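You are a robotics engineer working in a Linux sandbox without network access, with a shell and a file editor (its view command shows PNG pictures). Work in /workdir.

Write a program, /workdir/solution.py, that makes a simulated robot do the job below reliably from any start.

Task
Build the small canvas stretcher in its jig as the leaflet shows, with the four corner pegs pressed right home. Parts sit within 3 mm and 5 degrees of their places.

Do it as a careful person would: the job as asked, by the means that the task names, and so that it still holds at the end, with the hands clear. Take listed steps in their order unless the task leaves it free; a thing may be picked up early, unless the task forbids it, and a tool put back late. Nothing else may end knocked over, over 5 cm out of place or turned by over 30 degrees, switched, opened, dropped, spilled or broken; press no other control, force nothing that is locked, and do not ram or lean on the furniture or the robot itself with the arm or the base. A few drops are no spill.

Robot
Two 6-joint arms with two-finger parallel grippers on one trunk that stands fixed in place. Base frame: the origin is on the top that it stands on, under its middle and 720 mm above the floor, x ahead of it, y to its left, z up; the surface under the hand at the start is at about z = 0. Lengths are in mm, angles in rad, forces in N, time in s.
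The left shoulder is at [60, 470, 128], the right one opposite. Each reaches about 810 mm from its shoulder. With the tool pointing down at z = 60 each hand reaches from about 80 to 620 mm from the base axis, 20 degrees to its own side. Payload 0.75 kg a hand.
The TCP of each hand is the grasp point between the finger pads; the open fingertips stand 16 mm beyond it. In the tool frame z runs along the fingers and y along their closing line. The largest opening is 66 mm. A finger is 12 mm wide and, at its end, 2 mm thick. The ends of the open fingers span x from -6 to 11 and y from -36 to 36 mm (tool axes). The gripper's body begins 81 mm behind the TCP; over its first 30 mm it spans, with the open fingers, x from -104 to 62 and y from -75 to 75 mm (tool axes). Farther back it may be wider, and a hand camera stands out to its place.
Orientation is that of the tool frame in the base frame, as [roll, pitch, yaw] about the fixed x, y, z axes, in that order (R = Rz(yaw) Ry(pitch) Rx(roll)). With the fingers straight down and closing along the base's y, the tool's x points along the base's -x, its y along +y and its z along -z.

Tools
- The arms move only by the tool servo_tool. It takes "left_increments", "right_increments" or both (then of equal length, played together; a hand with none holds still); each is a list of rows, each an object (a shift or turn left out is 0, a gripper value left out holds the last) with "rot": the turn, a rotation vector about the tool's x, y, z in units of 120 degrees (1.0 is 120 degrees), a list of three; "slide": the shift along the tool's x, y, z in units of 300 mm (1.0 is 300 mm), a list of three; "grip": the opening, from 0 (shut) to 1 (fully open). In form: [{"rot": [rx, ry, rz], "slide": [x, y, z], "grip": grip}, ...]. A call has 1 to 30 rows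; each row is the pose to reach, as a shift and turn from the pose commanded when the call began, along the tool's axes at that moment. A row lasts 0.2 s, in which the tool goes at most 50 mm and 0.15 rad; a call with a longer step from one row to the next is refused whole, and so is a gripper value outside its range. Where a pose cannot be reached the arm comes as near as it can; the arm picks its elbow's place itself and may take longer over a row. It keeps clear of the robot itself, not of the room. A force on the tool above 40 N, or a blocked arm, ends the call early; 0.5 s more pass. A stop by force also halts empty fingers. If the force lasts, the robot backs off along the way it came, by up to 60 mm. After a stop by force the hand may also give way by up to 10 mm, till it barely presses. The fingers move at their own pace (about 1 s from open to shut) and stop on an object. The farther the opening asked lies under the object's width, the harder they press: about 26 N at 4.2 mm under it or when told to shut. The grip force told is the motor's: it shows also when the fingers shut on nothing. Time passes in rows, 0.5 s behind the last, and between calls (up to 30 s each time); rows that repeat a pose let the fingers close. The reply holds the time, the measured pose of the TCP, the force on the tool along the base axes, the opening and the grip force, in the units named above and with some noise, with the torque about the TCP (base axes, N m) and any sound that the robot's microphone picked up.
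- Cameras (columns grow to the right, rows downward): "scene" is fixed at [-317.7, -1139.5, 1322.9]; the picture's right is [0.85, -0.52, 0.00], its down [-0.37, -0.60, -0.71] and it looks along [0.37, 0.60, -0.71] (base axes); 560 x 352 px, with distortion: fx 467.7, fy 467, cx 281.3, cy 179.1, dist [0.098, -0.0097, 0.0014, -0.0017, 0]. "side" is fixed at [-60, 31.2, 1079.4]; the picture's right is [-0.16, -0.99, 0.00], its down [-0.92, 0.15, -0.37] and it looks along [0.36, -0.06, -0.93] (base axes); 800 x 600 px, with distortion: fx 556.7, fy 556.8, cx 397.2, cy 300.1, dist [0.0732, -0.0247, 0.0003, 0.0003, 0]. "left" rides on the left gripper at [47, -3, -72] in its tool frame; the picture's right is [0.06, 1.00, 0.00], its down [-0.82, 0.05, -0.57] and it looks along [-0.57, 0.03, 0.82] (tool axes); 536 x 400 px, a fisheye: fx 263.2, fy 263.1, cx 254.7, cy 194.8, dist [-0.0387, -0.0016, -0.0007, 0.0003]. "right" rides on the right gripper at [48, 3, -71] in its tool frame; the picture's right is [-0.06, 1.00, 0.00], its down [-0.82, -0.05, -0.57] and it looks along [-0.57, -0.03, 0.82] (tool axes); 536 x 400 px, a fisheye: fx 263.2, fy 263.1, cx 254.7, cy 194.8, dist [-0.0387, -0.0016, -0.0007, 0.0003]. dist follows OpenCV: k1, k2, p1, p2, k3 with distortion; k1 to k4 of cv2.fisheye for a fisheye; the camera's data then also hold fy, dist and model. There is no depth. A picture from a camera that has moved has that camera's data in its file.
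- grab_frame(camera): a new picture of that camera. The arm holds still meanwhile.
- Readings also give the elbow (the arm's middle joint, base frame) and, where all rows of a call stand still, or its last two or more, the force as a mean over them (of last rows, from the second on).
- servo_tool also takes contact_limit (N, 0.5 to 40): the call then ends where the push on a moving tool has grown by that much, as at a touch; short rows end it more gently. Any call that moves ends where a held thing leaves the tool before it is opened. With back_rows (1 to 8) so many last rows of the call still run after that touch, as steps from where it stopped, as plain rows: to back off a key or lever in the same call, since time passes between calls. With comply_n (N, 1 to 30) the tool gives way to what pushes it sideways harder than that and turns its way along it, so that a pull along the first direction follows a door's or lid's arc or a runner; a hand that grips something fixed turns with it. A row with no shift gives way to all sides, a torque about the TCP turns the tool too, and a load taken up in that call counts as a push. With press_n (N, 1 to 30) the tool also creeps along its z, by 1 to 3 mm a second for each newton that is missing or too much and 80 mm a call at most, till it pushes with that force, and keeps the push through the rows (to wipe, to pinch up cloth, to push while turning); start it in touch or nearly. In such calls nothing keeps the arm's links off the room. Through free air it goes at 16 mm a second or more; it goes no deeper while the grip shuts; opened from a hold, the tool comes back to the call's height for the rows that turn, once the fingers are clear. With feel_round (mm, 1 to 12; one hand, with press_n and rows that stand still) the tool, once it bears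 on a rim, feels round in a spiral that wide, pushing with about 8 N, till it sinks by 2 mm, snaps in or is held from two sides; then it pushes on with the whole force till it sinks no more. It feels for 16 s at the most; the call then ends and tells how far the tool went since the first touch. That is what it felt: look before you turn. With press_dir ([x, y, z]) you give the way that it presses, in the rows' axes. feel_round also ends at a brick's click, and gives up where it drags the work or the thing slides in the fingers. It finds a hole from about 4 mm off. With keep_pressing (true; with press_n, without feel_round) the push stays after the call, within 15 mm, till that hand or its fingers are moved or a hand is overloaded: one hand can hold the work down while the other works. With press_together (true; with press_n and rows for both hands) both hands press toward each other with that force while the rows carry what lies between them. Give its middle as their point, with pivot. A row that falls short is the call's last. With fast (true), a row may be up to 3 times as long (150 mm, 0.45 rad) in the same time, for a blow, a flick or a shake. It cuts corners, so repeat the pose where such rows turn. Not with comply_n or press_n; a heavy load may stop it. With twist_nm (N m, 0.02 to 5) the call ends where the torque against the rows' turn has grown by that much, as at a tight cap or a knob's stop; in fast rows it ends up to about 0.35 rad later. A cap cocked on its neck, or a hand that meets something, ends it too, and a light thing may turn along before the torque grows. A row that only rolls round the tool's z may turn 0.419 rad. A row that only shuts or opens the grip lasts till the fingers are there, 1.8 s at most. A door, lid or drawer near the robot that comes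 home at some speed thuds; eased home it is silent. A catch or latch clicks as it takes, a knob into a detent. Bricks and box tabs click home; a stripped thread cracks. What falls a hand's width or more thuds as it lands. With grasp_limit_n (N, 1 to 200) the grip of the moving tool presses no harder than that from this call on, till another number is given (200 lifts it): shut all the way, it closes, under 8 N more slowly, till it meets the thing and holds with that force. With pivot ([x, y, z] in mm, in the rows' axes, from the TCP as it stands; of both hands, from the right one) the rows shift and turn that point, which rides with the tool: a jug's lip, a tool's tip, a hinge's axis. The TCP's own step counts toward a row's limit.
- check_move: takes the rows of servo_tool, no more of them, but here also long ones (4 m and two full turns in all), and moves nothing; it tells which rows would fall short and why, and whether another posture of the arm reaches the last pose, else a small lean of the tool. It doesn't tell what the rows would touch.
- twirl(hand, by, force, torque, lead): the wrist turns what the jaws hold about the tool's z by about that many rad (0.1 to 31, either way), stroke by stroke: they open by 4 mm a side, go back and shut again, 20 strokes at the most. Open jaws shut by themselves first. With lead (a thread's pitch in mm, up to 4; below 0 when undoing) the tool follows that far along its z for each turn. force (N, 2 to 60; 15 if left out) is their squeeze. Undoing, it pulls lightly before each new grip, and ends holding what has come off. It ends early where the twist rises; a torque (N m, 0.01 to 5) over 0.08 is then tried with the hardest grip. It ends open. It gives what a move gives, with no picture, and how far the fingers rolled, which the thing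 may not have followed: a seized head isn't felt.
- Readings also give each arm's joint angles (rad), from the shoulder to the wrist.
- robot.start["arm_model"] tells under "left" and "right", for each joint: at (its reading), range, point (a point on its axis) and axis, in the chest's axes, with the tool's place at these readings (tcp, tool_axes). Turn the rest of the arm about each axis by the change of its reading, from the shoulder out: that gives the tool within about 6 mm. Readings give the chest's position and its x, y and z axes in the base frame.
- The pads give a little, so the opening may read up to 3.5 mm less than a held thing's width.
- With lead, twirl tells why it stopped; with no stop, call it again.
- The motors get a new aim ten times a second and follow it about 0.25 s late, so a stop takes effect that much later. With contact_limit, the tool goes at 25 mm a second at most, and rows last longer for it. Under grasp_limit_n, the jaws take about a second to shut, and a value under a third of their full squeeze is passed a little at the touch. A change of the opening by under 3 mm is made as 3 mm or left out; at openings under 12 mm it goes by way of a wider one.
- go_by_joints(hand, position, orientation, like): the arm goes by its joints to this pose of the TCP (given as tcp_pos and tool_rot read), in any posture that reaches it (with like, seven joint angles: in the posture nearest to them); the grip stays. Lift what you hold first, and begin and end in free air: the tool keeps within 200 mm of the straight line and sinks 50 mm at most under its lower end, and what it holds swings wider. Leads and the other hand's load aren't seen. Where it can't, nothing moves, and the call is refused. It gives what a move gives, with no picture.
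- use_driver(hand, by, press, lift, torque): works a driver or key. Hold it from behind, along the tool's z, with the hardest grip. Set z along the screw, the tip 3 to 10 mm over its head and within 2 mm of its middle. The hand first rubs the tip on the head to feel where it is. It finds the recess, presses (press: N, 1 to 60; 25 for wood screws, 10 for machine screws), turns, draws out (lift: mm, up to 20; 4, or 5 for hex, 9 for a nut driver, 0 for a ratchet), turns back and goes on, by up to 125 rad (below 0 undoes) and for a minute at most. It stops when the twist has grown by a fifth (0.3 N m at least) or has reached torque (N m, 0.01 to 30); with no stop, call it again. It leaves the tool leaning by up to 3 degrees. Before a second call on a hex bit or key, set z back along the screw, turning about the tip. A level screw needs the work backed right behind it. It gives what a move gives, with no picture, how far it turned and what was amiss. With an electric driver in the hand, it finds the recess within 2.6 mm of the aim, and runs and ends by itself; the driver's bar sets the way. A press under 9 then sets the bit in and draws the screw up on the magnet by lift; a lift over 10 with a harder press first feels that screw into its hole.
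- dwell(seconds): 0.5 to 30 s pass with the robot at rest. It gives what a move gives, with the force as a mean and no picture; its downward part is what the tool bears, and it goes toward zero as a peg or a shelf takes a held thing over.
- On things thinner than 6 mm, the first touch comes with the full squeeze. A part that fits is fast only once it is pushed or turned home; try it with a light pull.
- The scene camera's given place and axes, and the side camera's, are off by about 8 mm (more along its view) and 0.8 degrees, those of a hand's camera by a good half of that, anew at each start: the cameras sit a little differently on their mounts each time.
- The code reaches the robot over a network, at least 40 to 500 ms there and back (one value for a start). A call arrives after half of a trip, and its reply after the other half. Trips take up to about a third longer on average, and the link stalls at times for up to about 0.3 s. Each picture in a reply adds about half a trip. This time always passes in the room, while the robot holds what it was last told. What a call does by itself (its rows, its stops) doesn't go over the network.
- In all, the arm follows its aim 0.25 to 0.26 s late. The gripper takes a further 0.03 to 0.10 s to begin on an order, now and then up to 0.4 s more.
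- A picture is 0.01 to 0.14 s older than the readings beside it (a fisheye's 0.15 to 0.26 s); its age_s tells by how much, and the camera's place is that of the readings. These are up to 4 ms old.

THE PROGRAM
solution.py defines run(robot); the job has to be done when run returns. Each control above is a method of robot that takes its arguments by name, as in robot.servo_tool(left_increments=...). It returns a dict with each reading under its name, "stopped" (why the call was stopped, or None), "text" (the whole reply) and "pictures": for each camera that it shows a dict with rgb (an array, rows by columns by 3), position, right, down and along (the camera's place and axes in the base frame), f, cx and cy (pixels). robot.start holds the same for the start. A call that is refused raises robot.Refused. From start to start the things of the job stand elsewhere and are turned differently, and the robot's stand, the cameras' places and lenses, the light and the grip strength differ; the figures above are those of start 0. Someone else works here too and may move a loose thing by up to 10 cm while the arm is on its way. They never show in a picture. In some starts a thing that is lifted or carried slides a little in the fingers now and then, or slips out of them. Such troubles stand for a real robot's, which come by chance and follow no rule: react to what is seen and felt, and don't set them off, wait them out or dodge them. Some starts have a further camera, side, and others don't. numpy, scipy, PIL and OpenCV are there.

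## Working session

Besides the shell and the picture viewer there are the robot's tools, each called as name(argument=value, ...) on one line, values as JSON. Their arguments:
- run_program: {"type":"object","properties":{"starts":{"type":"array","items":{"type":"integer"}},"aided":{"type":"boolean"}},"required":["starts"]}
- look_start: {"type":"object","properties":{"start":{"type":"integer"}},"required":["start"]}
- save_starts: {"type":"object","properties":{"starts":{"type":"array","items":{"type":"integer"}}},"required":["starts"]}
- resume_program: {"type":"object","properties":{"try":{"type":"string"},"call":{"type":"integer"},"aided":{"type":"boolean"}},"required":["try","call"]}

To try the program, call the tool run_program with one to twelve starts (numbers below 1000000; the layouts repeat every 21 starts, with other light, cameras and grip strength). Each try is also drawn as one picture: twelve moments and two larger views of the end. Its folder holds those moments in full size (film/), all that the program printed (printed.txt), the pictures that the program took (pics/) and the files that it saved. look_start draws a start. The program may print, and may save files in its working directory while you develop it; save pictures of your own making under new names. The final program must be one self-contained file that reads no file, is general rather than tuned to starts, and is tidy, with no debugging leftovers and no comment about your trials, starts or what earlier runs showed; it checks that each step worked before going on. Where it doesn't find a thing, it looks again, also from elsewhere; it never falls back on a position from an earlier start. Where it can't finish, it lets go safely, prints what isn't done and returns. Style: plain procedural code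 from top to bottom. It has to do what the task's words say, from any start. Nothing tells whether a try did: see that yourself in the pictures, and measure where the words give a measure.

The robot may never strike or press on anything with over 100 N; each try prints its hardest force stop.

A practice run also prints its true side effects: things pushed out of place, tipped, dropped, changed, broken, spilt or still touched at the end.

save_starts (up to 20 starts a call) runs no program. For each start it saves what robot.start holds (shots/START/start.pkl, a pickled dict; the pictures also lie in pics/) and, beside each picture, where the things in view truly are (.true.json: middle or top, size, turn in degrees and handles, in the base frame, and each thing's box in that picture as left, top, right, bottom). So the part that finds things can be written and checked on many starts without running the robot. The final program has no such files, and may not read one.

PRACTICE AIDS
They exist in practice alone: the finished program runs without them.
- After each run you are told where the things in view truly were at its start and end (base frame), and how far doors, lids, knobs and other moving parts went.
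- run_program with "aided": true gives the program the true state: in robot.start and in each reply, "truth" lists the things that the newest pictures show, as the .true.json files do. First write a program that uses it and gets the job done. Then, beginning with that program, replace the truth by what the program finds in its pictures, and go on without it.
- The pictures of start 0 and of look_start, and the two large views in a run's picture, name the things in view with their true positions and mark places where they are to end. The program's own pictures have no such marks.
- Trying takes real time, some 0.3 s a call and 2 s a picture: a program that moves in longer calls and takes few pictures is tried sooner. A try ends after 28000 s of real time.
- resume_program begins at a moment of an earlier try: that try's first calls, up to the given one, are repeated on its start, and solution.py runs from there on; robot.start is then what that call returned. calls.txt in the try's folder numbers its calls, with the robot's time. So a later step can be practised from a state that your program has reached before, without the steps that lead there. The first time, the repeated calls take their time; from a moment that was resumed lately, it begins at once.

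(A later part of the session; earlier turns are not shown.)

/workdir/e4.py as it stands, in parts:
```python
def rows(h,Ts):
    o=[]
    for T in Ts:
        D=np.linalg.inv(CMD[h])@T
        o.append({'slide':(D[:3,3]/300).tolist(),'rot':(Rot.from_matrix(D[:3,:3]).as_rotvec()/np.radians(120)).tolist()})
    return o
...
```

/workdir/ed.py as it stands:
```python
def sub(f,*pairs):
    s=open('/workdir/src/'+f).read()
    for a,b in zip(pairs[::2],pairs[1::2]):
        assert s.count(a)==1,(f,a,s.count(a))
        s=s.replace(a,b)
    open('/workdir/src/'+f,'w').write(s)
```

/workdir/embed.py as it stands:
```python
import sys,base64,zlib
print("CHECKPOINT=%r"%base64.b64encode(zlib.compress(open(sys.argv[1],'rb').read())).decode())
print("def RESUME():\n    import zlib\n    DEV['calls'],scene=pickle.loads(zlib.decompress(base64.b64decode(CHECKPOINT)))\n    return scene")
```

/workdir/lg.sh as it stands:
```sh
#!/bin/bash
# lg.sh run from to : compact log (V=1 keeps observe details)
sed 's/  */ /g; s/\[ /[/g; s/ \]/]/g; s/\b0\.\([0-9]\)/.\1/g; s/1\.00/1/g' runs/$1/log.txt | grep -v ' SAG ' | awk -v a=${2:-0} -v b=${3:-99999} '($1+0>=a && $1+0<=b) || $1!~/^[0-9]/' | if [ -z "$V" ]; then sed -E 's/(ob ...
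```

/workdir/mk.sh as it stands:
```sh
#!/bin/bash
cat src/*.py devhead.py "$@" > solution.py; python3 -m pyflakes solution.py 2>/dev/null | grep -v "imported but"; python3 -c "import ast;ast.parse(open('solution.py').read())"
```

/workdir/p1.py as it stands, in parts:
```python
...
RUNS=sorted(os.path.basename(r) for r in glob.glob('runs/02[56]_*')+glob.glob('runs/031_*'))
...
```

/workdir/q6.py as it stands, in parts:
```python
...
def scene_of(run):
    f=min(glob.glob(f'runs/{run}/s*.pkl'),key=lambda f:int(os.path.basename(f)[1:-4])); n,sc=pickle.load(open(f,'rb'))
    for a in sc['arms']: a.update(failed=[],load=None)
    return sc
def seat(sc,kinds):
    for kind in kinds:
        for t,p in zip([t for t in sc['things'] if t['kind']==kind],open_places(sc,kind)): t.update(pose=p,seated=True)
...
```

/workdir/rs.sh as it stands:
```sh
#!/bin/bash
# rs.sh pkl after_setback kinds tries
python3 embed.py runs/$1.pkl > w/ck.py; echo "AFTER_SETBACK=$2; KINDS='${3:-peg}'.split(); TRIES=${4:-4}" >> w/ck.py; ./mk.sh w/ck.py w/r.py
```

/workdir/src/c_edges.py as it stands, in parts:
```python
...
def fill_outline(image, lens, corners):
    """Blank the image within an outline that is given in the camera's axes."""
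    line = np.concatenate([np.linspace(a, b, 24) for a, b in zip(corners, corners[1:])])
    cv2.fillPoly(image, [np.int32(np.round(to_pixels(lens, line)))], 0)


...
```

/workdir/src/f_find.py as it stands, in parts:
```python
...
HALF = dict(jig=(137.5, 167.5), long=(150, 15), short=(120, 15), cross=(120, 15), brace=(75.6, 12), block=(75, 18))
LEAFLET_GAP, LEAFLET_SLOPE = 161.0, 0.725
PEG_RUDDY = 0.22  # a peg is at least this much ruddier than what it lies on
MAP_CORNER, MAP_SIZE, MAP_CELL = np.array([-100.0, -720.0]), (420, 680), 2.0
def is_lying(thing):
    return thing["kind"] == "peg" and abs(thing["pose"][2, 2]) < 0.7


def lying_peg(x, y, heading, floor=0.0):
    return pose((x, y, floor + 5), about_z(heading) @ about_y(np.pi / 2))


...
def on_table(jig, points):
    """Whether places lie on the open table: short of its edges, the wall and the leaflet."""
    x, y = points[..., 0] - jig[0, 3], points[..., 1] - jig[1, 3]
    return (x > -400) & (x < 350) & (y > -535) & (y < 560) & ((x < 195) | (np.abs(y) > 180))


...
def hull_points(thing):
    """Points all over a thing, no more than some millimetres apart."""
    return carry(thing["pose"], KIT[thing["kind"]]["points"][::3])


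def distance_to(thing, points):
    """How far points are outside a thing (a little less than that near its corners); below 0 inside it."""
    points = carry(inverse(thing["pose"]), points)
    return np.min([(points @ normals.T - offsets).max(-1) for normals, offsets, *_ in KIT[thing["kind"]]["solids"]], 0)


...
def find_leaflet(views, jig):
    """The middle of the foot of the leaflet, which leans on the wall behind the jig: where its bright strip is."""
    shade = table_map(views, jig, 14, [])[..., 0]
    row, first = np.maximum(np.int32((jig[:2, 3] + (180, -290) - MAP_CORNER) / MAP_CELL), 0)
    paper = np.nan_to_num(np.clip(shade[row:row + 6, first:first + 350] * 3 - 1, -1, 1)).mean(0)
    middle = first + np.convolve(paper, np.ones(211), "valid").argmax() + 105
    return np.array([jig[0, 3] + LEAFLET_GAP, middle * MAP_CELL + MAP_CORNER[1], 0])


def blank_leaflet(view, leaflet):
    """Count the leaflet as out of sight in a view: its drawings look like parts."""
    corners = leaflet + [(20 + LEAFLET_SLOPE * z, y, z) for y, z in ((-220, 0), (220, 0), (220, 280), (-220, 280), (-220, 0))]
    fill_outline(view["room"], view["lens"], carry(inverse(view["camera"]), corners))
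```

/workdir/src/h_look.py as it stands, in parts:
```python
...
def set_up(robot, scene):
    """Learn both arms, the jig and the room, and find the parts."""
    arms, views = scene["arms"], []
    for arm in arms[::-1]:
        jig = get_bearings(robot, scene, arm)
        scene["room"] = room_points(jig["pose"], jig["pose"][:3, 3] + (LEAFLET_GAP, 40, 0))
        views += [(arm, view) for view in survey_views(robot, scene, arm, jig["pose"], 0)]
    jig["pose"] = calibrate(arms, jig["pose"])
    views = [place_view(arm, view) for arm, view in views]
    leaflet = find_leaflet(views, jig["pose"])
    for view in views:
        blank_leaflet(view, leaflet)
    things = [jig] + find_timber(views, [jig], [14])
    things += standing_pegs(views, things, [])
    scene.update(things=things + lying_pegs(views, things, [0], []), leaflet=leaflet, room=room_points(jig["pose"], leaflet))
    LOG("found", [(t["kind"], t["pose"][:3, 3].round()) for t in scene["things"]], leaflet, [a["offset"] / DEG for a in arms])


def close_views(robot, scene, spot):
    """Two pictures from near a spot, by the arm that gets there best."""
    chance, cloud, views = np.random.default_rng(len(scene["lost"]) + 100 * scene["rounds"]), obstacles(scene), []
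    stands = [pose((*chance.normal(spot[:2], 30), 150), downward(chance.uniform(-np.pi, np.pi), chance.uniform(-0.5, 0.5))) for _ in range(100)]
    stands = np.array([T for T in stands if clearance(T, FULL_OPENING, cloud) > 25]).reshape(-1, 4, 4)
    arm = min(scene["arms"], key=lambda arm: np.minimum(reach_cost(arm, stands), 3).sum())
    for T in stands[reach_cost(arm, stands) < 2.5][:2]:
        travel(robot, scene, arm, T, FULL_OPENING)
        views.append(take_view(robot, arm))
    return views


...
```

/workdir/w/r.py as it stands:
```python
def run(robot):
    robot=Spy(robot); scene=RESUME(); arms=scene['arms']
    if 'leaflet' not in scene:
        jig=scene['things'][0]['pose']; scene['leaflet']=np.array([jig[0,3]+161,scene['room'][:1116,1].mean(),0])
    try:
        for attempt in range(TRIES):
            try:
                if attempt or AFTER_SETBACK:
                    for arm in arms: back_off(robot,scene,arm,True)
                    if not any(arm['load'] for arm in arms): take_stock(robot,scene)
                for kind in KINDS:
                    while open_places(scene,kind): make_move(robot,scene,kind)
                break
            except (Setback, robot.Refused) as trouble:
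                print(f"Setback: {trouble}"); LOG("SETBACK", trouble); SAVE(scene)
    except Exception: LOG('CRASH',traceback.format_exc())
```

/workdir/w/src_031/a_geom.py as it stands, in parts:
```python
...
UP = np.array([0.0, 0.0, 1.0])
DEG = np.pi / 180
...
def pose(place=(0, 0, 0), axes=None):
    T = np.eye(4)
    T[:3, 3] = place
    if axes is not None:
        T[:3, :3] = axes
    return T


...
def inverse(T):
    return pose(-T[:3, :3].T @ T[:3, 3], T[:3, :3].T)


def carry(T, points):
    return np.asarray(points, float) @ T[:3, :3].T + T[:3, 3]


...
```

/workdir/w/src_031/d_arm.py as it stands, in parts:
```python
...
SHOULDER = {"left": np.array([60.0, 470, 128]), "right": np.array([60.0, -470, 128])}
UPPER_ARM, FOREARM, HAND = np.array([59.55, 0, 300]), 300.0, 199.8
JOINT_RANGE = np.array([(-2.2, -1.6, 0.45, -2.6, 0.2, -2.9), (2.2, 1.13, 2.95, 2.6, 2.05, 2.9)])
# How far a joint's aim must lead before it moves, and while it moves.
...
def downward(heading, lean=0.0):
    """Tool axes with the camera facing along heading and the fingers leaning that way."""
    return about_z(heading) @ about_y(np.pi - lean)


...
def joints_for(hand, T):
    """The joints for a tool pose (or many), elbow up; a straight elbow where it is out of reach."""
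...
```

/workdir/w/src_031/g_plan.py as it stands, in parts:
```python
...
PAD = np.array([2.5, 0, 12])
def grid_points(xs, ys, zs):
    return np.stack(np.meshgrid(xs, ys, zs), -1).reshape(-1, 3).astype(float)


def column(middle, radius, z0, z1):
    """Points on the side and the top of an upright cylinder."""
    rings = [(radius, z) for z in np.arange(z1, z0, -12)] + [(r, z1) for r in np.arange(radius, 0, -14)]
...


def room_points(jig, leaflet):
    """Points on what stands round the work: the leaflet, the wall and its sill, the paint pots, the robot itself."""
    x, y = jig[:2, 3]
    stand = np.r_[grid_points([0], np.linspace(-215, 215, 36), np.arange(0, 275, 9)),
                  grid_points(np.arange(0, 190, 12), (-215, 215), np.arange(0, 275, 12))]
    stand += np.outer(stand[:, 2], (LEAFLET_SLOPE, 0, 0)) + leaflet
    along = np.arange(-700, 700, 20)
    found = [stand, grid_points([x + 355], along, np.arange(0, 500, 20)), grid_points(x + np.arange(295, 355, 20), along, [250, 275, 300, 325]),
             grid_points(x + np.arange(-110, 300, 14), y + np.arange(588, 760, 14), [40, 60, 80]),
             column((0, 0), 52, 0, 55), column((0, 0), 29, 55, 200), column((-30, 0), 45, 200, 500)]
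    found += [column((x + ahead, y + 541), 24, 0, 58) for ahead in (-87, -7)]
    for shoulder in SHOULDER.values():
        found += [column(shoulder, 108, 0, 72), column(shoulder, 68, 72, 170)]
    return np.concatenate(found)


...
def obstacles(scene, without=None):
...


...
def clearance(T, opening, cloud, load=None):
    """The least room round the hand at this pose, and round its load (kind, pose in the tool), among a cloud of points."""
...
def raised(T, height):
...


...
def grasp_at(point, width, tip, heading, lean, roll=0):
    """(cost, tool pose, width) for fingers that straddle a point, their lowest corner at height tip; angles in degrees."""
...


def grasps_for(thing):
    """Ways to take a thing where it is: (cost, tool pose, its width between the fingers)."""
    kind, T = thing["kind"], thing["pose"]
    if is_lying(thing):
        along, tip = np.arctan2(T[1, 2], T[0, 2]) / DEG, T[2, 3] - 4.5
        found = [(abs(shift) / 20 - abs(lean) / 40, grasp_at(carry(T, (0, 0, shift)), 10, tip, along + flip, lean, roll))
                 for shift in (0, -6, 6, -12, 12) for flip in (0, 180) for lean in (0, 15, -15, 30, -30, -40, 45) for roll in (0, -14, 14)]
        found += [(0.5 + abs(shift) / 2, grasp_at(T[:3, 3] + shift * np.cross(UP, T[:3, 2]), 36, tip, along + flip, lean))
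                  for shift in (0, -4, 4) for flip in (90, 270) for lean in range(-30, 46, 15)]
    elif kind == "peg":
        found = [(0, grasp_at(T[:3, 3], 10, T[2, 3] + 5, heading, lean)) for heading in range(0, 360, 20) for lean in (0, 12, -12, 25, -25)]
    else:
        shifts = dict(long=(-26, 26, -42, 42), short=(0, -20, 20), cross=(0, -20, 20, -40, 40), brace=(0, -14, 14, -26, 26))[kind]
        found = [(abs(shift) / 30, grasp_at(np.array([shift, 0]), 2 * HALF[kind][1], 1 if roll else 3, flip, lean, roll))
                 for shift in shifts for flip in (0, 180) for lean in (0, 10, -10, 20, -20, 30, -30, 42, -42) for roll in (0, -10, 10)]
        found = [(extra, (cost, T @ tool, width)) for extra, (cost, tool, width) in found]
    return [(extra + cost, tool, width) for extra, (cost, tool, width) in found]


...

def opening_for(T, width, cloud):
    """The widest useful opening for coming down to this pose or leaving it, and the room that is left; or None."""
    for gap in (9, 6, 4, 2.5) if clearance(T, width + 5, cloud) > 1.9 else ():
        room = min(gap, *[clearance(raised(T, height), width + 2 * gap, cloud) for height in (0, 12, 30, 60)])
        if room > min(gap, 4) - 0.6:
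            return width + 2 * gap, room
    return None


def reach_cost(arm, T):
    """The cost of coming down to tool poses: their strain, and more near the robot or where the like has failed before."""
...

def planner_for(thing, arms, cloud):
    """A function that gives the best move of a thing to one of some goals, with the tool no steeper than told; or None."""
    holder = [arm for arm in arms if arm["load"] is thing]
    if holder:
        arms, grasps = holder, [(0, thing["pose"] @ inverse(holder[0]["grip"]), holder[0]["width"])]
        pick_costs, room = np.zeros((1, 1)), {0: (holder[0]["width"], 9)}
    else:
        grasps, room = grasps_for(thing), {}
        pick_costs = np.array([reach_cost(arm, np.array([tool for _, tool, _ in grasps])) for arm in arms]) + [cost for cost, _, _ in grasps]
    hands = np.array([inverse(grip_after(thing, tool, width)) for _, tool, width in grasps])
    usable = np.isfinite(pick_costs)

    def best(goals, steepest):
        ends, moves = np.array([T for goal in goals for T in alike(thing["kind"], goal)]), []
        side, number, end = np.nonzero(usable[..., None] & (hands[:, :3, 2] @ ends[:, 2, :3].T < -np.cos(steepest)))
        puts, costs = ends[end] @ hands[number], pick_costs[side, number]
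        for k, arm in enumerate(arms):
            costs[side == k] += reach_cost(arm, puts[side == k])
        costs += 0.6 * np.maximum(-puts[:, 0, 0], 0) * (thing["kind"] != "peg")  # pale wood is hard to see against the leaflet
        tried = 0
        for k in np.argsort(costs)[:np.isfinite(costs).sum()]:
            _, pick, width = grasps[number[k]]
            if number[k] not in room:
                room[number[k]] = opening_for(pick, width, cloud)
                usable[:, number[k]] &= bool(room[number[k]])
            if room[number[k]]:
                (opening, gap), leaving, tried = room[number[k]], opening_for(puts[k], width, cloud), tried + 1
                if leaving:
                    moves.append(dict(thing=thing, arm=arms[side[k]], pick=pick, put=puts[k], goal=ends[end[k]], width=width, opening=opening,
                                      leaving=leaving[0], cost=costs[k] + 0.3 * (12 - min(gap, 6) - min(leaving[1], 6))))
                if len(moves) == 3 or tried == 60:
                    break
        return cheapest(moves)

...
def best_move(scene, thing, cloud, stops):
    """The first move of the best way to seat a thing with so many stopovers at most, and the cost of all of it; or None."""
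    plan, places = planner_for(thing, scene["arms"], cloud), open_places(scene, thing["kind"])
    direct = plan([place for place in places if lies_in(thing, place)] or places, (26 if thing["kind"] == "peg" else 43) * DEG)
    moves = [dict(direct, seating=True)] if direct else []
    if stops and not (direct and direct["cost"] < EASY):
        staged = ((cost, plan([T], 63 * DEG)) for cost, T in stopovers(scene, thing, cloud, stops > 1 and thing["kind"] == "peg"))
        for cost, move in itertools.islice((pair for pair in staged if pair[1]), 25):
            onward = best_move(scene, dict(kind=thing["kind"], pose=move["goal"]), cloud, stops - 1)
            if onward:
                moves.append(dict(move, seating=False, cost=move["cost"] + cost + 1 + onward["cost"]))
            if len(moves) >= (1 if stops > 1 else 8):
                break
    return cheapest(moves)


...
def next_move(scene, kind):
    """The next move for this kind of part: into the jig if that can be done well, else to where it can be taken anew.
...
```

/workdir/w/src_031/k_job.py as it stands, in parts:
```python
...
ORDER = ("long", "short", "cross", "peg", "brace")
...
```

View /workdir/w/m.png

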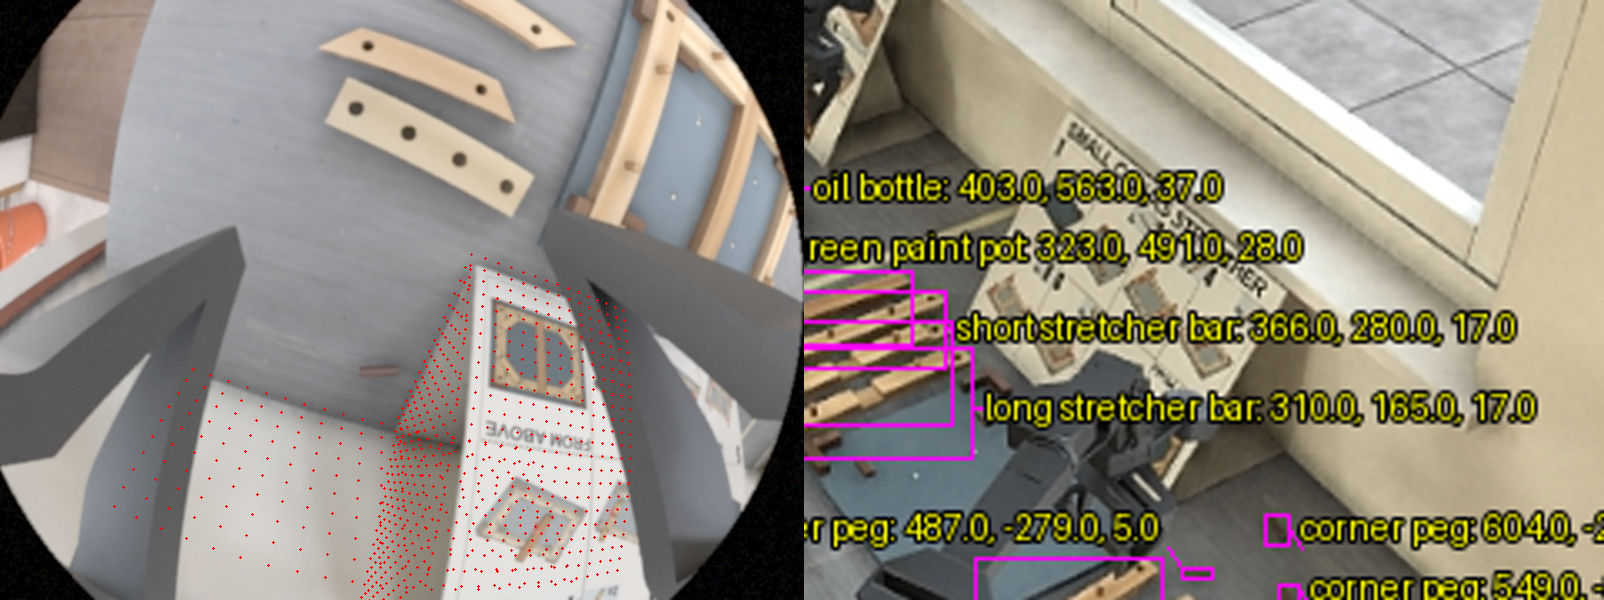

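```bash
cd /workdir; python3 - <<'E'
from ed import sub
s=open('src/g_plan.py').read()
a=s.index('    x, y = jig[:2, 3]\n'); b=s.index('    for shoulder in SHOULDER.values():\n        found +=')
s=s[:a]+'''    stand = np.r_[grid_points([0], np.linspace(-215, 215, 36), np.arange(0, 275, 9)),
                  grid_points(np.arange(0, 200, 12), (-215, 215), np.arange(0, 275, 12))]
    stand += np.outer(stand[:, 2], (LEAFLET_SLOPE, 0, 0))
    along = np.arange(-700, 700, 20)
    fixtures = [grid_points([WALL], along, np.arange(0, 500, 20)), grid_points(np.arange(295, WALL, 20), along, [250, 275, 300, 325]),
                grid_points(np.arange(-110, 300, 14), np.arange(588, 760, 14), [40, 60, 80]),
                column((-87, 541), 24, 0, 58), column((-7, 541), 24, 0, 58)]
    found = [carry(leaflet, stand), carry(jig, np.concatenate(fixtures)),
             column((0, 0), 52, 0, 55), column((0, 0), 29, 55, 200), column((-30, 0), 45, 200, 500)]
'''+s[b:]
open('src/g_plan.py','w').write(s)
sub('f_find.py','LEAFLET_GAP, LEAFLET_SLOPE = 161.0, 0.725','WALL, LEAFLET_GAP, LEAFLET_SLOPE = 370.0, 161.0, 0.725  # the wall and the leaflet\'s foot are this far behind the jig\'s middle',
'''    x, y = points[..., 0] - jig[0, 3], points[..., 1] - jig[1, 3]
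    return (x > -400) & (x < 350) & (y > -535)''','''    x, y, _ = np.moveaxis(carry(inverse(jig), points), -1, 0)
    return (x > -400) & (x < WALL + 12) & (y > -535)''',
'''"""The middle of the foot of the leaflet, which''','''"""The pose of the middle of the leaflet's foot, which''',
'''    return np.array([jig[0, 3] + LEAFLET_GAP, middle * MAP_CELL + MAP_CORNER[1], 0])''','''    return pose((jig[0, 3] + LEAFLET_GAP, middle * MAP_CELL + MAP_CORNER[1], 0), jig[:3, :3])''',
'''    corners = leaflet + [(20 + LEAFLET_SLOPE * z, y, z) for y, z in ((-220, 0), (220, 0), (220, 280), (-220, 280), (-220, 0))]
    fill_outline(view["room"], view["lens"], carry(inverse(view["camera"]), corners))''','''    corners = [(20 + LEAFLET_SLOPE * z, y, z) for y, z in ((-220, 0), (220, 0), (220, 280), (-220, 280), (-220, 0))]
    fill_outline(view["room"], view["lens"], carry(inverse(view["camera"]) @ leaflet, corners))''')
sub('h_look.py','room_points(jig["pose"], jig["pose"][:3, 3] + (LEAFLET_GAP, 40, 0))','room_points(jig["pose"], jig["pose"] @ pose((LEAFLET_GAP, 40, 0)))')
E
cat >> q2.py <<'E'
def modern(sc):
    jig=sc['things'][0]['pose']
    if 'leaflet' not in sc: sc['leaflet']=np.array([jig[0,3]+161,sc['room'][:1116,1].mean(),0])
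    if np.shape(sc['leaflet'])==(3,): sc['leaflet']=pose(sc['leaflet'],jig[:3,:3])
    sc['room']=room_points(jig,sc['leaflet']); return sc
E
cat > p8.py <<'E'
from p1 import *
from q6 import scene_of,seat,play_kind,lean
def graspable(sc,peg):
    cloud=obstacles(sc,peg); G=grasps_for(peg); T=np.array([t for _,t,_ in G])
    c=np.min([reach_cost(a,T) for a in sc['arms']],0)+[g[0] for g in G]
    for k in np.argsort(c)[:np.isfinite(c).sum()]:
        o=opening_for(T[k],G[k][2],cloud)
        if o: return c[k],o,G[k][2]
if __name__=='__main__':
  rng=np.random.default_rng(0); seen=set(); tot=bad=0
  for run in RUNS:
    i=int(run.split('start')[1])%21
    if i in seen: continue
    seen.add(i); sc=modern(scene_of(run)); seat(sc,ORDER[:3]); jig=sc['things'][0]['pose']; out=[]
    for peg in [t for t in sc['things'] if is_lying(t)]:
        T0=peg['pose']; g=graspable(sc,peg); tag='%d,%d:%s'%(*T0[:2,3],'c%.1f r%.0f'%(g[0],g[1][1]) if g else 'NONE'); fails=[]
        for n in range(8):
            a=rng.uniform(0,6.28); p=T0[:2,3]+rng.uniform(60,100)*np.array([np.cos(a),np.sin(a)]); peg['pose']=lying_peg(*p,rng.uniform(0,3.14))
            if distance_to(peg,obstacles(sc,peg)).min()<8 or not on_table(jig,hull_points(peg)+(12,0,0)).all(): continue
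            tot+=1
            if not graspable(sc,peg): bad+=1; fails.append('%d,%d,%d'%(*carry(inverse(jig),peg['pose'][:3,3])[:2],np.arctan2(peg['pose'][1,2],peg['pose'][0,2])/DEG))
        peg['pose']=T0
        if fails or not g or g[0]>3.5: out.append(tag+' '+';'.join(fails))
    print(i,'y%d'%jig[1,3],' | '.join(out),flush=True)
  print(tot,bad)
E
time python3 p8.py
```

```text
1 y2 
20 y0 562,-316:c0.1 r9 303,-335,99
3 y0 
6 y-2 582,-276:c3.2 r7 330,-309,148
0 y-48 605,-278:c3.0 r6 328,-305,70
2 y-8 518,-184:NONE 
4 y1 405,-176:c3.5 r2 
5 y0 
7 y0 589,-269:c4.0 r6 229,-202,88;331,-267,72;321,-283,140
8 y0 
9 y-1 529,-288:c0.4 r9 320,-350,98;334,-274,73;323,-346,96
10 y-1 
11 y0 
12 y-43 605,-355:c1.8 r6 310,-383,99
13 y0 560,-271:c0.7 r6 278,-309,108;292,-261,149
14 y3 585,-393:c0.6 r9 343,-401,83
15 y-8 616,-270:NONE 
16 y1 
17 y5 585,-289:c2.3 r9 340,-336,69
18 y-2 
19 y-97 578,-385:c0.3 r6 302,-236,116
305 15
real	0m40.601s
user	0m38.265s
sys	0m2.315s
```

```bash
cd /workdir; cat > p9.py <<'E'
from p8 import *
def why(sc,peg):
    cloud=obstacles(sc,peg); G=grasps_for(peg); T=np.array([t for _,t,_ in G]); a=sc['arms'][1]
    c=reach_cost(a,T); rows=[]
    for k in range(len(G)):
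        room=min(clearance(raised(T[k],h),G[k][2]+8,cloud) for h in (0,12,30,60))
        rows.append((room,c[k],G[k][2],lean(T[k]),np.arctan2(-T[k][1,0],-T[k][0,0])/DEG,(joints_for('right',T[k])-a['offset'])[2:],(joints_for('right',raised(T[k],55))-a['offset'])[[2,4]]))
    rows.sort(key=lambda r:-min(r[0],4)+r[3]/100)
    for r in rows[:3]+[r for r in rows if np.isfinite(r[1])][:1]: print('  room %.1f cost %.1f w%d lean %d head %d'%r[:5],r[5],r[6])
sc=modern(scene_of('031_start36')); seat(sc,ORDER[:3]); jig=sc['things'][0]['pose']
peg=max((t for t in sc['things'] if is_lying(t)),key=lambda t:t['pose'][0,3]); print(carry(inverse(jig),peg['pose'][:3,3]),np.arctan2(peg['pose'][1,2],peg['pose'][0,2])/DEG); why(sc,peg)
for x,y,h in ((303,-335,99),(331,-267,72),(365,-330,90),(229,-240,88)):
    print(x,y,h); peg['pose']=jig@lying_peg(x,y,h*DEG); why(sc,peg)
E
python3 p9.py; grep -o '"range": *\[[^]]*\]' -r start0/*.json 2>/dev/null | head; python3 -c "
import pickle
s=pickle.load(open('/workdir/shots/0/start.pkl','rb')); print([j['range'] for j in s['arm_model']['right']['joints']] if 'joints' in s['arm_model']['right'] else s['arm_model']['right'])"
```

```text
[ 289.95 -255.8     5.  ] 110.02812242157876
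  room -0.6 cost inf w36 lean 45 head 20 [ 1.7   0.13  0.06 -0.02] [1.67 0.2 ]
  room -3.4 cost inf w36 lean 45 head 20 [ 1.69  0.12  0.07 -0.01] [1.65 0.21]
  room -6.2 cost inf w36 lean 45 head 20 [ 1.67  0.12  0.08 -0.01] [1.63 0.22]
  room -12.3 cost 0.3 w36 lean 30 head 20 [1.46 0.08 0.51 0.03] [1.4  0.64]
303 -335 99
  room 22.0 cost inf w36 lean 30 head -172 [ 1.52 -0.02  0.48 -2.95] [1.47 0.62]
  room 21.9 cost inf w36 lean 30 head -172 [ 1.5  -0.01  0.49 -2.95] [1.44 0.63]
  room 22.1 cost inf w36 lean 30 head -172 [ 1.54 -0.02  0.47 -2.95] [1.49 0.61]
  room -9.4 cost 0.2 w10 lean 20 head -82 [ 1.1  -0.26  1.05  1.9 ] [1.02 1.19]
331 -267 72
  room 0.8 cost 0.5 w10 lean 41 head -109 [1.35 0.91 0.62 1.58] [1.31 0.71]
  room -2.7 cost 0.4 w10 lean 41 head -109 [1.33 0.9  0.62 1.6 ] [1.29 0.71]
  room -4.4 cost 0.4 w10 lean 41 head -109 [1.28 0.86 0.61 1.67] [1.24 0.71]
  room 0.8 cost 0.5 w10 lean 41 head -109 [1.35 0.91 0.62 1.58] [1.31 0.71]
365 -330 90
  room -5.3 cost inf w36 lean 45 head 178 [ 0.19  0.25  2.35 -2.85] [0.19 2.42]
  room -7.4 cost 1.4 w36 lean 45 head -1 [ 1.42 -0.61  0.29  0.89] [1.38 0.39]
  room -8.1 cost inf w36 lean 45 head 178 [ 0.19  0.25  2.35 -2.85] [0.19 2.42]
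  room -7.4 cost 1.4 w36 lean 45 head -1 [ 1.42 -0.61  0.29  0.89] [1.38 0.39]
229 -240 88
  room 6.2 cost 0.2 w10 lean 20 head 86 [ 1.5   0.27  0.72 -1.2 ] [1.44 0.86]
  room 8.9 cost 0.2 w10 lean 20 head 86 [ 1.52  0.27  0.72 -1.22] [1.45 0.86]
  room 5.5 cost 0.2 w10 lean 20 head 86 [ 1.49  0.26  0.72 -1.18] [1.42 0.87]
  room 6.2 cost 0.2 w10 lean 20 head 86 [ 1.5   0.27  0.72 -1.2 ] [1.44 0.86]
{'at': [0.44541, -0.34732, 0.0, 1.85808, 0.00087, 1.64899, 0.44244], 'range': [[-3.05433, 3.05433], [-1.81514, 1.22173], [0.0, 0.0], [0.03491, 3.10669], [-3.05433, 3.05433], [-1.8326, 2.19911], [-3.05433, 3.05433]], 'point': [[60.0, -470.0, -48.0], [60.0, -470.0, 0.0], [60.0, -470.0, 0.0], [18.4, -489.9, 302.4], [198.5, -403.9, 314.4], [288.6, -360.9, 320.4], [286.9, -361.6, 215.7]], 'axis': [[0.0, 0.0, 1.0], [-0.4308, 0.9024, 0.0], [0.0, 0.0, 0.0], [-0.4308, 0.9024, 0.0], [0.9008, 0.4301, 0.06], [-0.4309, 0.9024, 0.0009], [-0.0168, -0.007, -0.9998]], 'slides': [False, False, False, False, False, False, False], 'tcp': [285.4, -362.3, 120.7], 'tool_axes': [[-0.9999, -0.0022, 0.016], [-0.0023, 1.0, -0.007], [-0.016, -0.007, -0.9998]]}
```

```bash
cd /workdir; python3 - <<'E'
from ed import sub
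sub('g_plan.py',
'''def grasps_for(thing):
    """Ways to take a thing where it is: (cost, tool pose, its width between the fingers)."""
''','''def grasps_for(thing, hemmed):
    """Ways to take a thing where it is: (cost, tool pose, its width between the fingers).

    The fingers may come askew at a peg that lies hemmed in: they turn it as they shut.
    """
''',
'''        found = [(abs(shift) / 20 - abs(lean) / 40, grasp_at(carry(T, (0, 0, shift)), 10, tip, along + flip, lean, roll))
                 for shift in (0, -6, 6, -12, 12) for flip in (0, 180) for lean in (0, 15, -15, 30, -30, -40, 45) for roll in (0, -14, 14)]
        found += [(0.5 + abs(shift) / 2, grasp_at(T[:3, 3] + shift * np.cross(UP, T[:3, 2]), 36, tip, along + flip, lean))
                  for shift in (0, -4, 4) for flip in (90, 270) for lean in range(-30, 46, 15)]
''','''        leans, skews = (0, 15, -15, 30, -30, -40, 45) + hemmed * (22, -22, 37, -35, 52), (0,) + hemmed * (15, -15, 30, -30)
        found = [(abs(shift) / 20 - abs(lean) / 40 + abs(skew) / 12, grasp_at(carry(T, (0, 0, shift)), 10, tip, along + flip + skew, lean, roll))
                 for shift, flip, skew, lean, roll in itertools.product((0, -6, 6, -12, 12), (0, 180), skews, leans, (0, -14, 14))]
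        found += [(0.5 + abs(shift) / 2, grasp_at(T[:3, 3] + shift * np.cross(UP, T[:3, 2]), 36, tip, along + flip, lean))
                  for shift, flip, lean in itertools.product((0, -4, 4), (90, 270), leans)]
''',
'''def opening_for(T, width, cloud):
''','''def span_of(thing, tool, width):
    """What the open fingers have to straddle: more than its width where they come askew at a lying peg."""
    return width + 26 * abs(tool[:3, 1] @ thing["pose"][:3, 2]) * (is_lying(thing) and width < 20)


def opening_for(T, width, cloud):
''',
'def planner_for(thing, arms, cloud):','def planner_for(thing, arms, cloud, hemmed=False):',
'grasps_for(thing), {}','grasps_for(thing, hemmed), {}',
'room[number[k]] = opening_for(pick, width, cloud)','room[number[k]] = opening_for(pick, span_of(thing, pick, width), cloud)',
'planner_for(thing, scene["arms"], cloud), open_places','planner_for(thing, scene["arms"], cloud, stops > 1), open_places',
)
sub('d_arm.py','0.2, -2.9), (2.2, 1.13, 2.95, 2.6, 2.05, 2.9)','0.2, -2.95), (2.2, 1.13, 2.95, 2.6, 2.05, 2.95)')
E
sed -i 's/G=grasps_for(peg); T/G=grasps_for(peg,hem); T/; s/def graspable(sc,peg):/def graspable(sc,peg,hem=False):/; s/o=opening_for(T\[k\],G\[k\]\[2\],cloud)/o=opening_for(T[k],span_of(peg,T[k],G[k][2]),cloud)/; s/        if o: return c\[k\],o,G\[k\]\[2\]/        if o: return c[k],o,G[k][2]\n    return None if hem else graspable(sc,peg,True)/; s/for n in range(8)/for n in range(30)/' p8.py; sed -i 's/grasps_for(peg)/grasps_for(peg,True)/' p9.py; time python3 p8.py
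```

```text
1 y2 494,-244:c0.2 r9 220,-201,0
20 y0 562,-316:c0.1 r9 314,-278,147 | 523,-280:c0.1 r4 239,-201,4
3 y0 507,-295:c0.1 r6 211,-213,48 | 463,-211:c0.1 r9 204,-205,60;215,-199,73
6 y-2 582,-276:c3.2 r7 314,-259,149;322,-289,148
0 y-48 605,-278:c3.0 r6 350,-228,78
2 y-8 518,-184:NONE 
4 y1 405,-176:c3.5 r2 
5 y0 553,-263:c2.2 r2 304,-242,122;308,-276,152;322,-268,121;223,-197,16
7 y0 589,-269:c4.0 r6 347,-300,126;347,-266,155;216,-197,139;302,-216,166;243,-209,65;324,-265,147
8 y0 
9 y-1 
10 y-1 
11 y0 
12 y-43 605,-355:c1.8 r6 343,-268,106;346,-274,85
13 y0 
14 y3 
15 y-8 507,-275:c0.2 r8 215,-198,14 | 616,-270:c5.9 r6 226,-196,168;295,-195,164
16 y1 
17 y5 
18 y-2 
19 y-97 578,-385:c0.3 r6 321,-247,6
1143 25
real	2m49.235s
user	2m42.064s
sys	0m7.098s
```

```bash
cd /workdir; python3 - <<'E'
from ed import sub
sub('g_plan.py','(0,) + hemmed * (15, -15, 30, -30)','range(-60 * hemmed, 61 * hemmed + 1, 15)','width + 26 * abs','width + 30 * abs')
E
cat > p10.py <<'E'
from p8 import *
sc=modern(scene_of('031_start36')); seat(sc,ORDER[:3]); jig=sc['things'][0]['pose']
peg=max((t for t in sc['things'] if is_lying(t)),key=lambda t:t['pose'][0,3]); sc['things']=[t for t in sc['things'] if t['kind']!='peg' or t is peg]
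def go():
    t0=time.time()
    try:
        m=next_move(sc,'peg'); print('  c%.1f w%d open %d lean %d skew %d shift %d ->'%(m['cost'],m['width'],m['opening'],lean(m['pick']),np.degrees(np.arcsin(abs(m['pick'][:3,1]@peg['pose'][:3,2])*.9999)),(carry(m['pick'],PAD)-peg['pose'][:3,3])@peg['pose'][:3,2]),m['goal'][:3,3].round(),'t%.0f'%(time.time()-t0))
    except Setback as e: print('  ',e,'t%.0f'%(time.time()-t0)); sc['things'].append(peg)
go()
for x,y,h in ((314,-278,147),(347,-300,126),(324,-265,147),(343,-268,106),(321,-247,6),(365,-330,90),(365,-230,90),(300,-225,0)):
    print(x,y,h,end=''); peg['pose']=jig@lying_peg(x,y,h*DEG); go()
E
python3 p10.py
```

```text
  c13.7 w10 open 45 lean 32 skew 36 shift 0 -> [ 540. -329.    5.] t7
314 -278 147  c15.4 w10 open 31 lean 25 skew 34 shift 0 -> [ 500. -449.    5.] t8
347 -300 126  c18.1 w10 open 55 lean 41 skew 66 shift -5 -> [ 500. -449.    5.] t5
324 -265 147  c18.1 w10 open 55 lean 41 skew 66 shift 0 -> [ 500. -449.    5.] t4
343 -268 106  c16.7 w10 open 38 lean 41 skew 52 shift 0 -> [ 580. -369.    5.] t4
321 -247 6   no way was found to take a corner peg t3
365 -330 90  c13.9 w36 open 41 lean 40 skew 89 shift 0 -> [ 540. -449.    5.] t4
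365 -230 90   no way was found to take a corner peg t1
300 -225 0   no way was found to take a corner peg t2
```

```bash
cd /workdir; python3 - <<'E'
from ed import sub
sub('h_look.py',
'''    stands = [pose((*chance.normal(spot[:2], 30), 150), downward(chance.uniform(-np.pi, np.pi), chance.uniform(-0.5, 0.5))) for _ in range(100)]
''','''    stands = [pose((*spot[:2], 10), downward(*chance.uniform((-np.pi, -0.3), (np.pi, 0.75)))) @ pose((0, 0, -150)) for _ in range(150)]
''','"""Two pictures from near a spot, by','"""Two pictures of a spot from near it, by')
s=open('w/r.py').read()
s=s.replace('''    try:
        for attempt''','''    jig=scene['things'][0]['pose']
    if np.shape(scene['leaflet'])==(3,): scene['leaflet']=pose(scene['leaflet'],jig[:3,:3])
    scene['room']=room_points(jig,scene['leaflet'])
    try:
        for attempt''',1)
open('w/r.py','w').write(s)
E
ls runs/031_start36/s5*.pkl; grep -E "^(559|56[0-3]) " runs/031_start36/calls.txt; ./rs.sh 031_start36/s561 True peg 4
```

```text
runs/031_start36/s517.pkl
runs/031_start36/s561.pkl
559 1003.1 s servo_tool
560 1004.9 s servo_tool
561 1004.9 s grab_frame
562 1007.0 s servo_tool
563 1007.7 s go_by_joints
```

resume_program(try="031_start36", call=561)

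```text
start 36: the program ran to its end; ended at 1289 s after 156 calls; force stops 0; side effects: none; picture: runs/032_start36/film.png
truly, at the start (base frame, mm): long stretcher bar middle [299.0, 213.0, 17.0], turned 2.0 degrees; short stretcher bar middle [399.0, 337.0, 17.0], turned 8.0 degrees; long stretcher bar middle [328.0, 273.0, 17.0], turned 0.0 degrees; short stretcher bar middle [86.0, -5.0, 17.0], turned -84.0 degrees; cross bar middle [370.0, 428.0, 9.0], turned 171.0 degrees; small mitred brace middle [117.0, -278.0, 6.0], turned -51.0 degrees; small mitred brace middle [222.0, -350.0, 6.0], turned 76.0 degrees; small mitred brace middle [300.0, -278.0, 6.0], turned -99.0 degrees; small mitred brace middle [370.0, -302.0, 6.0], turned 88.0 degrees; corner peg middle [621.0, -250.0, 5.0], turned -156.0 degrees; corner peg middle [511.0, -260.0, 5.0], turned 5.0 degrees; corner peg middle [457.0, -325.0, 5.0], turned -34.0 degrees; corner peg middle [243.0, -464.0, 5.0], turned 132.0 degrees; leaflet middle [596.0, 0.0, 133.0], turned -90.0 degrees; peg block middle [428.0, -278.0, 9.0], turned -94.0 degrees
truly, at the end (base frame, mm): long stretcher bar middle [433.0, 0.0, 29.0], turned 90.0 degrees; short stretcher bar middle [328.0, 135.0, 29.0], turned -180.0 degrees; long stretcher bar middle [223.0, 0.0, 29.0], turned -90.0 degrees; short stretcher bar middle [328.0, -134.0, 29.0], turned -180.0 degrees; cross bar middle [329.0, 0.0, 21.0], turned 0.0 degrees; small mitred brace middle [117.0, -278.0, 6.0], turned -51.0 degrees; small mitred brace middle [222.0, -350.0, 6.0], turned 76.0 degrees; small mitred brace middle [300.0, -278.0, 6.0], turned -99.0 degrees; small mitred brace middle [370.0, -302.0, 6.0], turned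 88.0 degrees; corner peg middle [224.0, -134.0, 30.0], turned 142.0 degrees; corner peg middle [433.0, 135.0, 30.0], turned -116.0 degrees; corner peg middle [434.0, -135.0, 30.0], turned 144.0 degrees; corner peg middle [224.0, 135.0, 30.0], turned -117.0 degrees; green paint pot middle [323.0, 541.0, 28.0], turned -90.0 degrees; orange paint pot middle [243.0, 541.0, 28.0], turned -90.0 degrees; red paint pot middle [323.0, 613.0, 28.0], turned -90.0 degrees
```

```bash
cd /workdir; W=170 ./lg.sh 032_start36 | head -42
```

```text
606 1056 peg .75 [618. -270. 18.] .16
606 1056 standing [.02 .05 .02 .07] [4.39 9.36 8.87 12.22]
606 1056 peg .70 [618. -266. 5.] 1.0
606 1056 stock [('peg', ([617., -270., 5.]))] -> [('peg', ([618., -266., 5.]))]
608 1056 MOVE peg right [618.35 -266.1 5.] [540. -328.66 5.] False 32 26 12.12
612 1087 observe peg pe:59/.97/.90 thing [.01 .08 .77 .23 0. 0.] #1
612 1087 match 1.0 1 [0. .27 .64 0. 0. 0.]
615 1093 observe peg pe:69/.97/.93 thing [.02 -.62 .35 .07 0. -0.] #2
615 1093 match 1.0 1 [0. -.45 -.18 -1. 0. 0.]
615 1093 near [.1 .41 24.21]
616 1095 at grasp [-.25 .93 1.93] [-2.9 -.9 -.1]
618 1098 closed [-.35 1.26 -2.05] [-2.3 -.7 3.7] 8.80
620 1103 lifted [1.9 .7 -1.6] 8.80
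621 1103 observe peg pe:43/.91/.93 thing [.88 -.17 -2.3 .19 .06 0.] #3
626 1124 observe peg pe:44/.64/.54 thing [1.07 -.5 -1.57 .1 -.02 0.] #4
629 1130 observe peg pe:43/.74/.70 thing [1.13 -.51 -1.46 .09 -.04 -0.] #5
632 1135 observe peg pe:42/.83/.81 thing [1.14 -.52 -1.33 .18 -.07 -0.] #6
633 1138 set down [-.96 .22 -1.24 -.42 1.07 .21] [-3.3 0. 3.1]
634 1140 set down [-.86 .26 -2.74 -.41 1.08 .22] [-1.9 0. 4.1]
635 1141 set down [-.75 .09 -2.71 -.55 1.15 .16] [-4.9 -1.1 5.7]
641 1149 observe peg pe:64/.73/.96 thing [.01 -.32 .45 2.5 -0. 0.] #7
641 1149 match .8062052 1 [0. .28 -.94 1. 0. -0.]
643 1149 MOVE peg right [538.27 -328.57 5.] [272.08 -7.49 48.] False 30 60 3.73
648 1165 observe peg pe:66/1/1 thing [.01 -.35 2.32 1.49 .01 -0.] #8
648 1165 match 1.0 1 [0. -.18 2.49 1. 0. -0.]
651 1170 observe peg pe:70/.99/.97 thing [.01 .07 .28 .37 .01 -0.] #9
651 1170 match 1.0 1 [0. .47 .12 1. -0. -0.]
651 1170 near [-.38 -1.66 22.63]
652 1172 at grasp [-.48 -.28 -0.] [-1.6 -.8 -1.]
654 1176 closed [1.09 -1.99 -.91] [-2.9 -1.2 4.1] 8.60
656 1180 lifted [.3 .2 -.2] 8.60
657 1180 observe peg pe:21/1/1 thing [.19 -.01 .45 .07 .7 -0.] #10
661 1189 observe peg pe:21/1/1 thing [1.55 .11 1.99 -.38 .68 -.05] #11
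664 1195 observe peg pe:22/.95/.96 thing [2.38 .84 .98 -.47 .59 .09] #12
667 1200 observe peg pe:21/.95/.96 thing [2.44 .91 1. -.46 .44 0.] #13
668 1203 set down [-0. -2. -.11 -.66 .37 .06] [-1. -7.2 1.3]
674 1211 observe peg pe:38/1/1 thing [-.14 .66 .01 -0. .01 0.] #14
676 1211 MOVE peg right [271.7 -10.06 47.99] [224.46 -141.59 30.] True 0 0 .07
680 1220 observe peg pe:25/.96/.96 thing [.05 -.1 0. 0. 0. -0.] #15
684 1229 observe peg pe:47/1/1 thing [.16 -.21 .01 -0. .01 0.] #16
684 1229 near [.52 -.09 23.03]
685 1231 at grasp [.97 .51 1.12] [-1.4 -3.1 -.9]
```

```bash
cd /workdir; ./rs.sh 026_start21/s447 False peg 6
```

```text
(no output)
```

resume_program(try="026_start21", call=447)

```text
start 21: the program ran to its end; ended at 1092 s after 151 calls; force stops 0; side effects: none; picture: runs/033_start21/film.png
truly, at the start (base frame, mm): long stretcher bar middle [310.0, 165.0, 17.0], turned 2.0 degrees; short stretcher bar middle [366.0, 280.0, 17.0], turned -1.0 degrees; long stretcher bar middle [314.0, 225.0, 17.0], turned 3.0 degrees; short stretcher bar middle [324.0, -264.0, 17.0], turned 7.0 degrees; cross bar middle [346.0, 344.0, 9.0], turned 177.0 degrees; small mitred brace middle [83.0, -262.0, 6.0], turned 141.0 degrees; small mitred brace middle [230.0, -424.0, 6.0], turned 112.0 degrees; small mitred brace middle [299.0, -389.0, 6.0], turned -89.0 degrees; small mitred brace middle [363.0, -403.0, 6.0], turned 91.0 degrees; corner peg middle [487.0, -279.0, 5.0], turned -119.0 degrees; corner peg middle [604.0, -276.0, 5.0], turned 166.0 degrees; corner peg middle [549.0, -361.0, 5.0], turned 164.0 degrees; corner peg middle [540.0, -427.0, 5.0], turned 55.0 degrees; green paint pot middle [323.0, 491.0, 28.0], turned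 -90.0 degrees; oil bottle middle [403.0, 563.0, 37.0], turned -90.0 degrees; red paint pot middle [323.0, 563.0, 28.0], turned -90.0 degrees
truly, at the end (base frame, mm): long stretcher bar middle [433.0, -50.0, 29.0], turned 90.0 degrees; short stretcher bar middle [328.0, 85.0, 29.0], turned 0.0 degrees; long stretcher bar middle [223.0, -50.0, 29.0], turned -90.0 degrees; short stretcher bar middle [328.0, -185.0, 29.0], turned 180.0 degrees; cross bar middle [329.0, -50.0, 21.0], turned 0.0 degrees; small mitred brace middle [83.0, -262.0, 6.0], turned 141.0 degrees; small mitred brace middle [230.0, -424.0, 6.0], turned 112.0 degrees; small mitred brace middle [299.0, -389.0, 6.0], turned -89.0 degrees; small mitred brace middle [363.0, -403.0, 6.0], turned 91.0 degrees; corner peg middle [434.0, -185.0, 30.0], turned 140.0 degrees; corner peg middle [433.0, 85.0, 30.0], turned -139.0 degrees; corner peg middle [223.0, 85.0, 30.0], turned -134.0 degrees; peg block middle [433.0, -385.0, 9.0], turned -90.0 degrees; orange paint pot middle [243.0, 491.0, 28.0], turned -90.0 degrees; leaflet middle [599.0, 29.0, 133.0], turned -90.0 degrees
```

```bash
cd /workdir; W=170 ./lg.sh 033_start21 | grep -vE "line up|wiggle|set down" | head -60
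```

```text
449 0 MOVE peg right [605.81 -278.13 5.] [340. 191.27 18.] False 40 49 4.23
453 820 observe peg pe:59/.90/.81 thing [-.01 -.66 4.34 -.13 0. 0.] #1
453 820 match 1.0 1 [-0. -1.01 5.83 0. 0. 0.]
456 825 observe peg pe:65/.92/.83 thing [-.01 .45 -1.4 -.14 0. -0.] #2
456 825 match .95383745 1 [0. .23 -1.07 0. 0. 0.]
456 825 near [-.25 1.59 22.77]
457 828 at grasp [-.56 1.07 .68] [-.8 -.1 -1.2]
459 831 closed [.33 .78 -.32] [-2.5 -.1 3.1] 8.40
461 835 lifted [5.1 0. -.9] 8.40
462 835 observe peg pe:44/.93/.86 thing [-4.09 -.01 2.45 .22 -.53 -.05] #3
466 847 observe peg pe:44/.86/.73 thing [.67 -1.48 -1.39 .35 .24 -.06] #4
469 853 observe peg pe:44/.86/.73 thing [.31 -.87 -.37 .32 .13 .13] #5
472 858 observe peg pe:44/.86/.73 thing [-.27 -.39 1.52 -.24 -.11 -.19] #6
479 868 observe peg pe:61/1/1 thing [1.63 .37 -.03 .01 -0. 0.] #7
483 874 MOVE peg left [341.3 190.65 18.03] [435.11 86.78 30.] True 0 0 .01
487 881 observe peg pe:33/1/1 thing [-.8 .77 -.01 0. .01 0.] #8
490 886 observe peg pe:45/1/1 thing [-.1 -.01 -0. 0. 0. 0.] #9
490 886 near [-.92 .2 23.83]
491 889 at grasp [-.46 -.17 .16] [-1.9 1.3 -.1]
492 890 closed [-.45 -.27 .36] [-1. .7 .9] 8.70
494 895 lifted [-2.4 1.9 -1.5] 8.70
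495 895 observe peg pe:22/1/1 thing [.32 .48 -.08 .03 .05 -.13] #10
498 898 observe peg pe:14/.93/.91 thing [-.07 1.05 .11 -.05 -.02 -.11] #11
501 904 observe peg pe:17/1/1 thing [-.51 1.15 .13 -.1 -.06 -.05] #12
503 906 observe peg pe:15/1/1 thing [-.77 1.06 -.08 -.05 -.06 .02] #13
505 910 observe peg pe:13/.85/.78 thing [-.68 1.15 -.44 -.05 .04 .07] #14
506 912 poke [-.56 .76 7.85 .46 .3 -.1] [-3.6 3.6 .9]
507 918 in? [0. 0. -6.2 0. 0. 0.]
513 926 observe peg pe:23/.91/1 thing [-.17 -.02 .08 -.21 -.25 -0.] #15
513 926 seated? [-.17 -.02 -6.12 -.21 -.25 -0.]
516 934 touch [-.57 1.39 6.03] [-5.6 5.7 2.2]
517 938 SOUND heard: snap
517 938 press [1.08 .62 -.73] [4.2 -3.6 33.2]
522 945 observe peg pe:22/.95/1 thing [.06 -.08 -.02 -.29 -.34 -0.] #16
522 945 seated? [.06 -.08 -.02 -.29 -.34 -0.]
526 961 MOVE peg right [490.24 -281.94 5.] [310.77 -48.83 48.] False 30 59 3.19
530 967 observe peg pe:60/1/1 thing [-.01 -3.68 1.9 .79 0. -0.] #17
530 967 match .9059329 1 [0. -3.69 .58 0. 0. 0.]
533 972 observe peg pe:63/1/1 thing [-.01 -.05 1.5 .78 0. -0.] #18
533 972 match .76932305 1 [-0. .15 -.68 0. 0. 0.]
533 972 near [.09 1.39 24.37]
534 975 at grasp [.43 1.04 .88] [-.1 -.7 0.]
536 978 closed [.43 1.05 -.03] [-3.9 -1.9 5.2] 8.70
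538 983 lifted [-1. -.2 -.7] 8.70
539 983 observe peg pe:20/.65/.68 thing [.72 -.06 1.09 .02 .08 0.] #19
543 992 observe peg pe:20/.60/.64 thing [2.48 -1.13 1.06 .08 -.06 -.12] #20
546 998 observe peg pe:21/.76/.78 thing [3.27 -.16 1.33 -.02 .24 -.14] #21
549 1004 observe peg pe:20/.75/.77 thing [3.26 -.39 1.1 -.05 .16 -.15] #22
557 1017 observe peg pe:36/1/1 thing [-.83 -.65 -.01 -0. -0. 0.] #23
559 1017 MOVE peg right [309.03 -50.2 47.99] [436.42 -183.22 30.] True 0 0 .02
563 1026 observe peg pe:32/.97/.96 thing [-.11 .46 -.01 0. -.01 -0.] #24
566 1031 observe peg pe:45/.98/.96 thing [.1 -.04 -.01 0. -.01 0.] #25
566 1031 near [1.55 .38 23.35]
567 1034 at grasp [.93 -.27 .35] [-.1 -1.2 -.1]
568 1036 closed [.43 .12 .43] [1.4 1.1 .5] 8.40
570 1040 lifted [-.8 -.7 -.4] 8.70
571 1040 observe peg pe:21/1/1 thing [-.52 .46 -.14 .3 -.17 .03] #26
574 1044 observe peg pe:13/.92/1 thing [-.53 1.37 1.12 .29 -.05 .23] #27
577 1049 observe peg pe:16/1/1 thing [-.86 .89 .85 .35 .08 .23] #28
579 1052 observe peg pe:14/.93/.90 thing [-.89 .79 1.3 .11 .02 .2] #29
```

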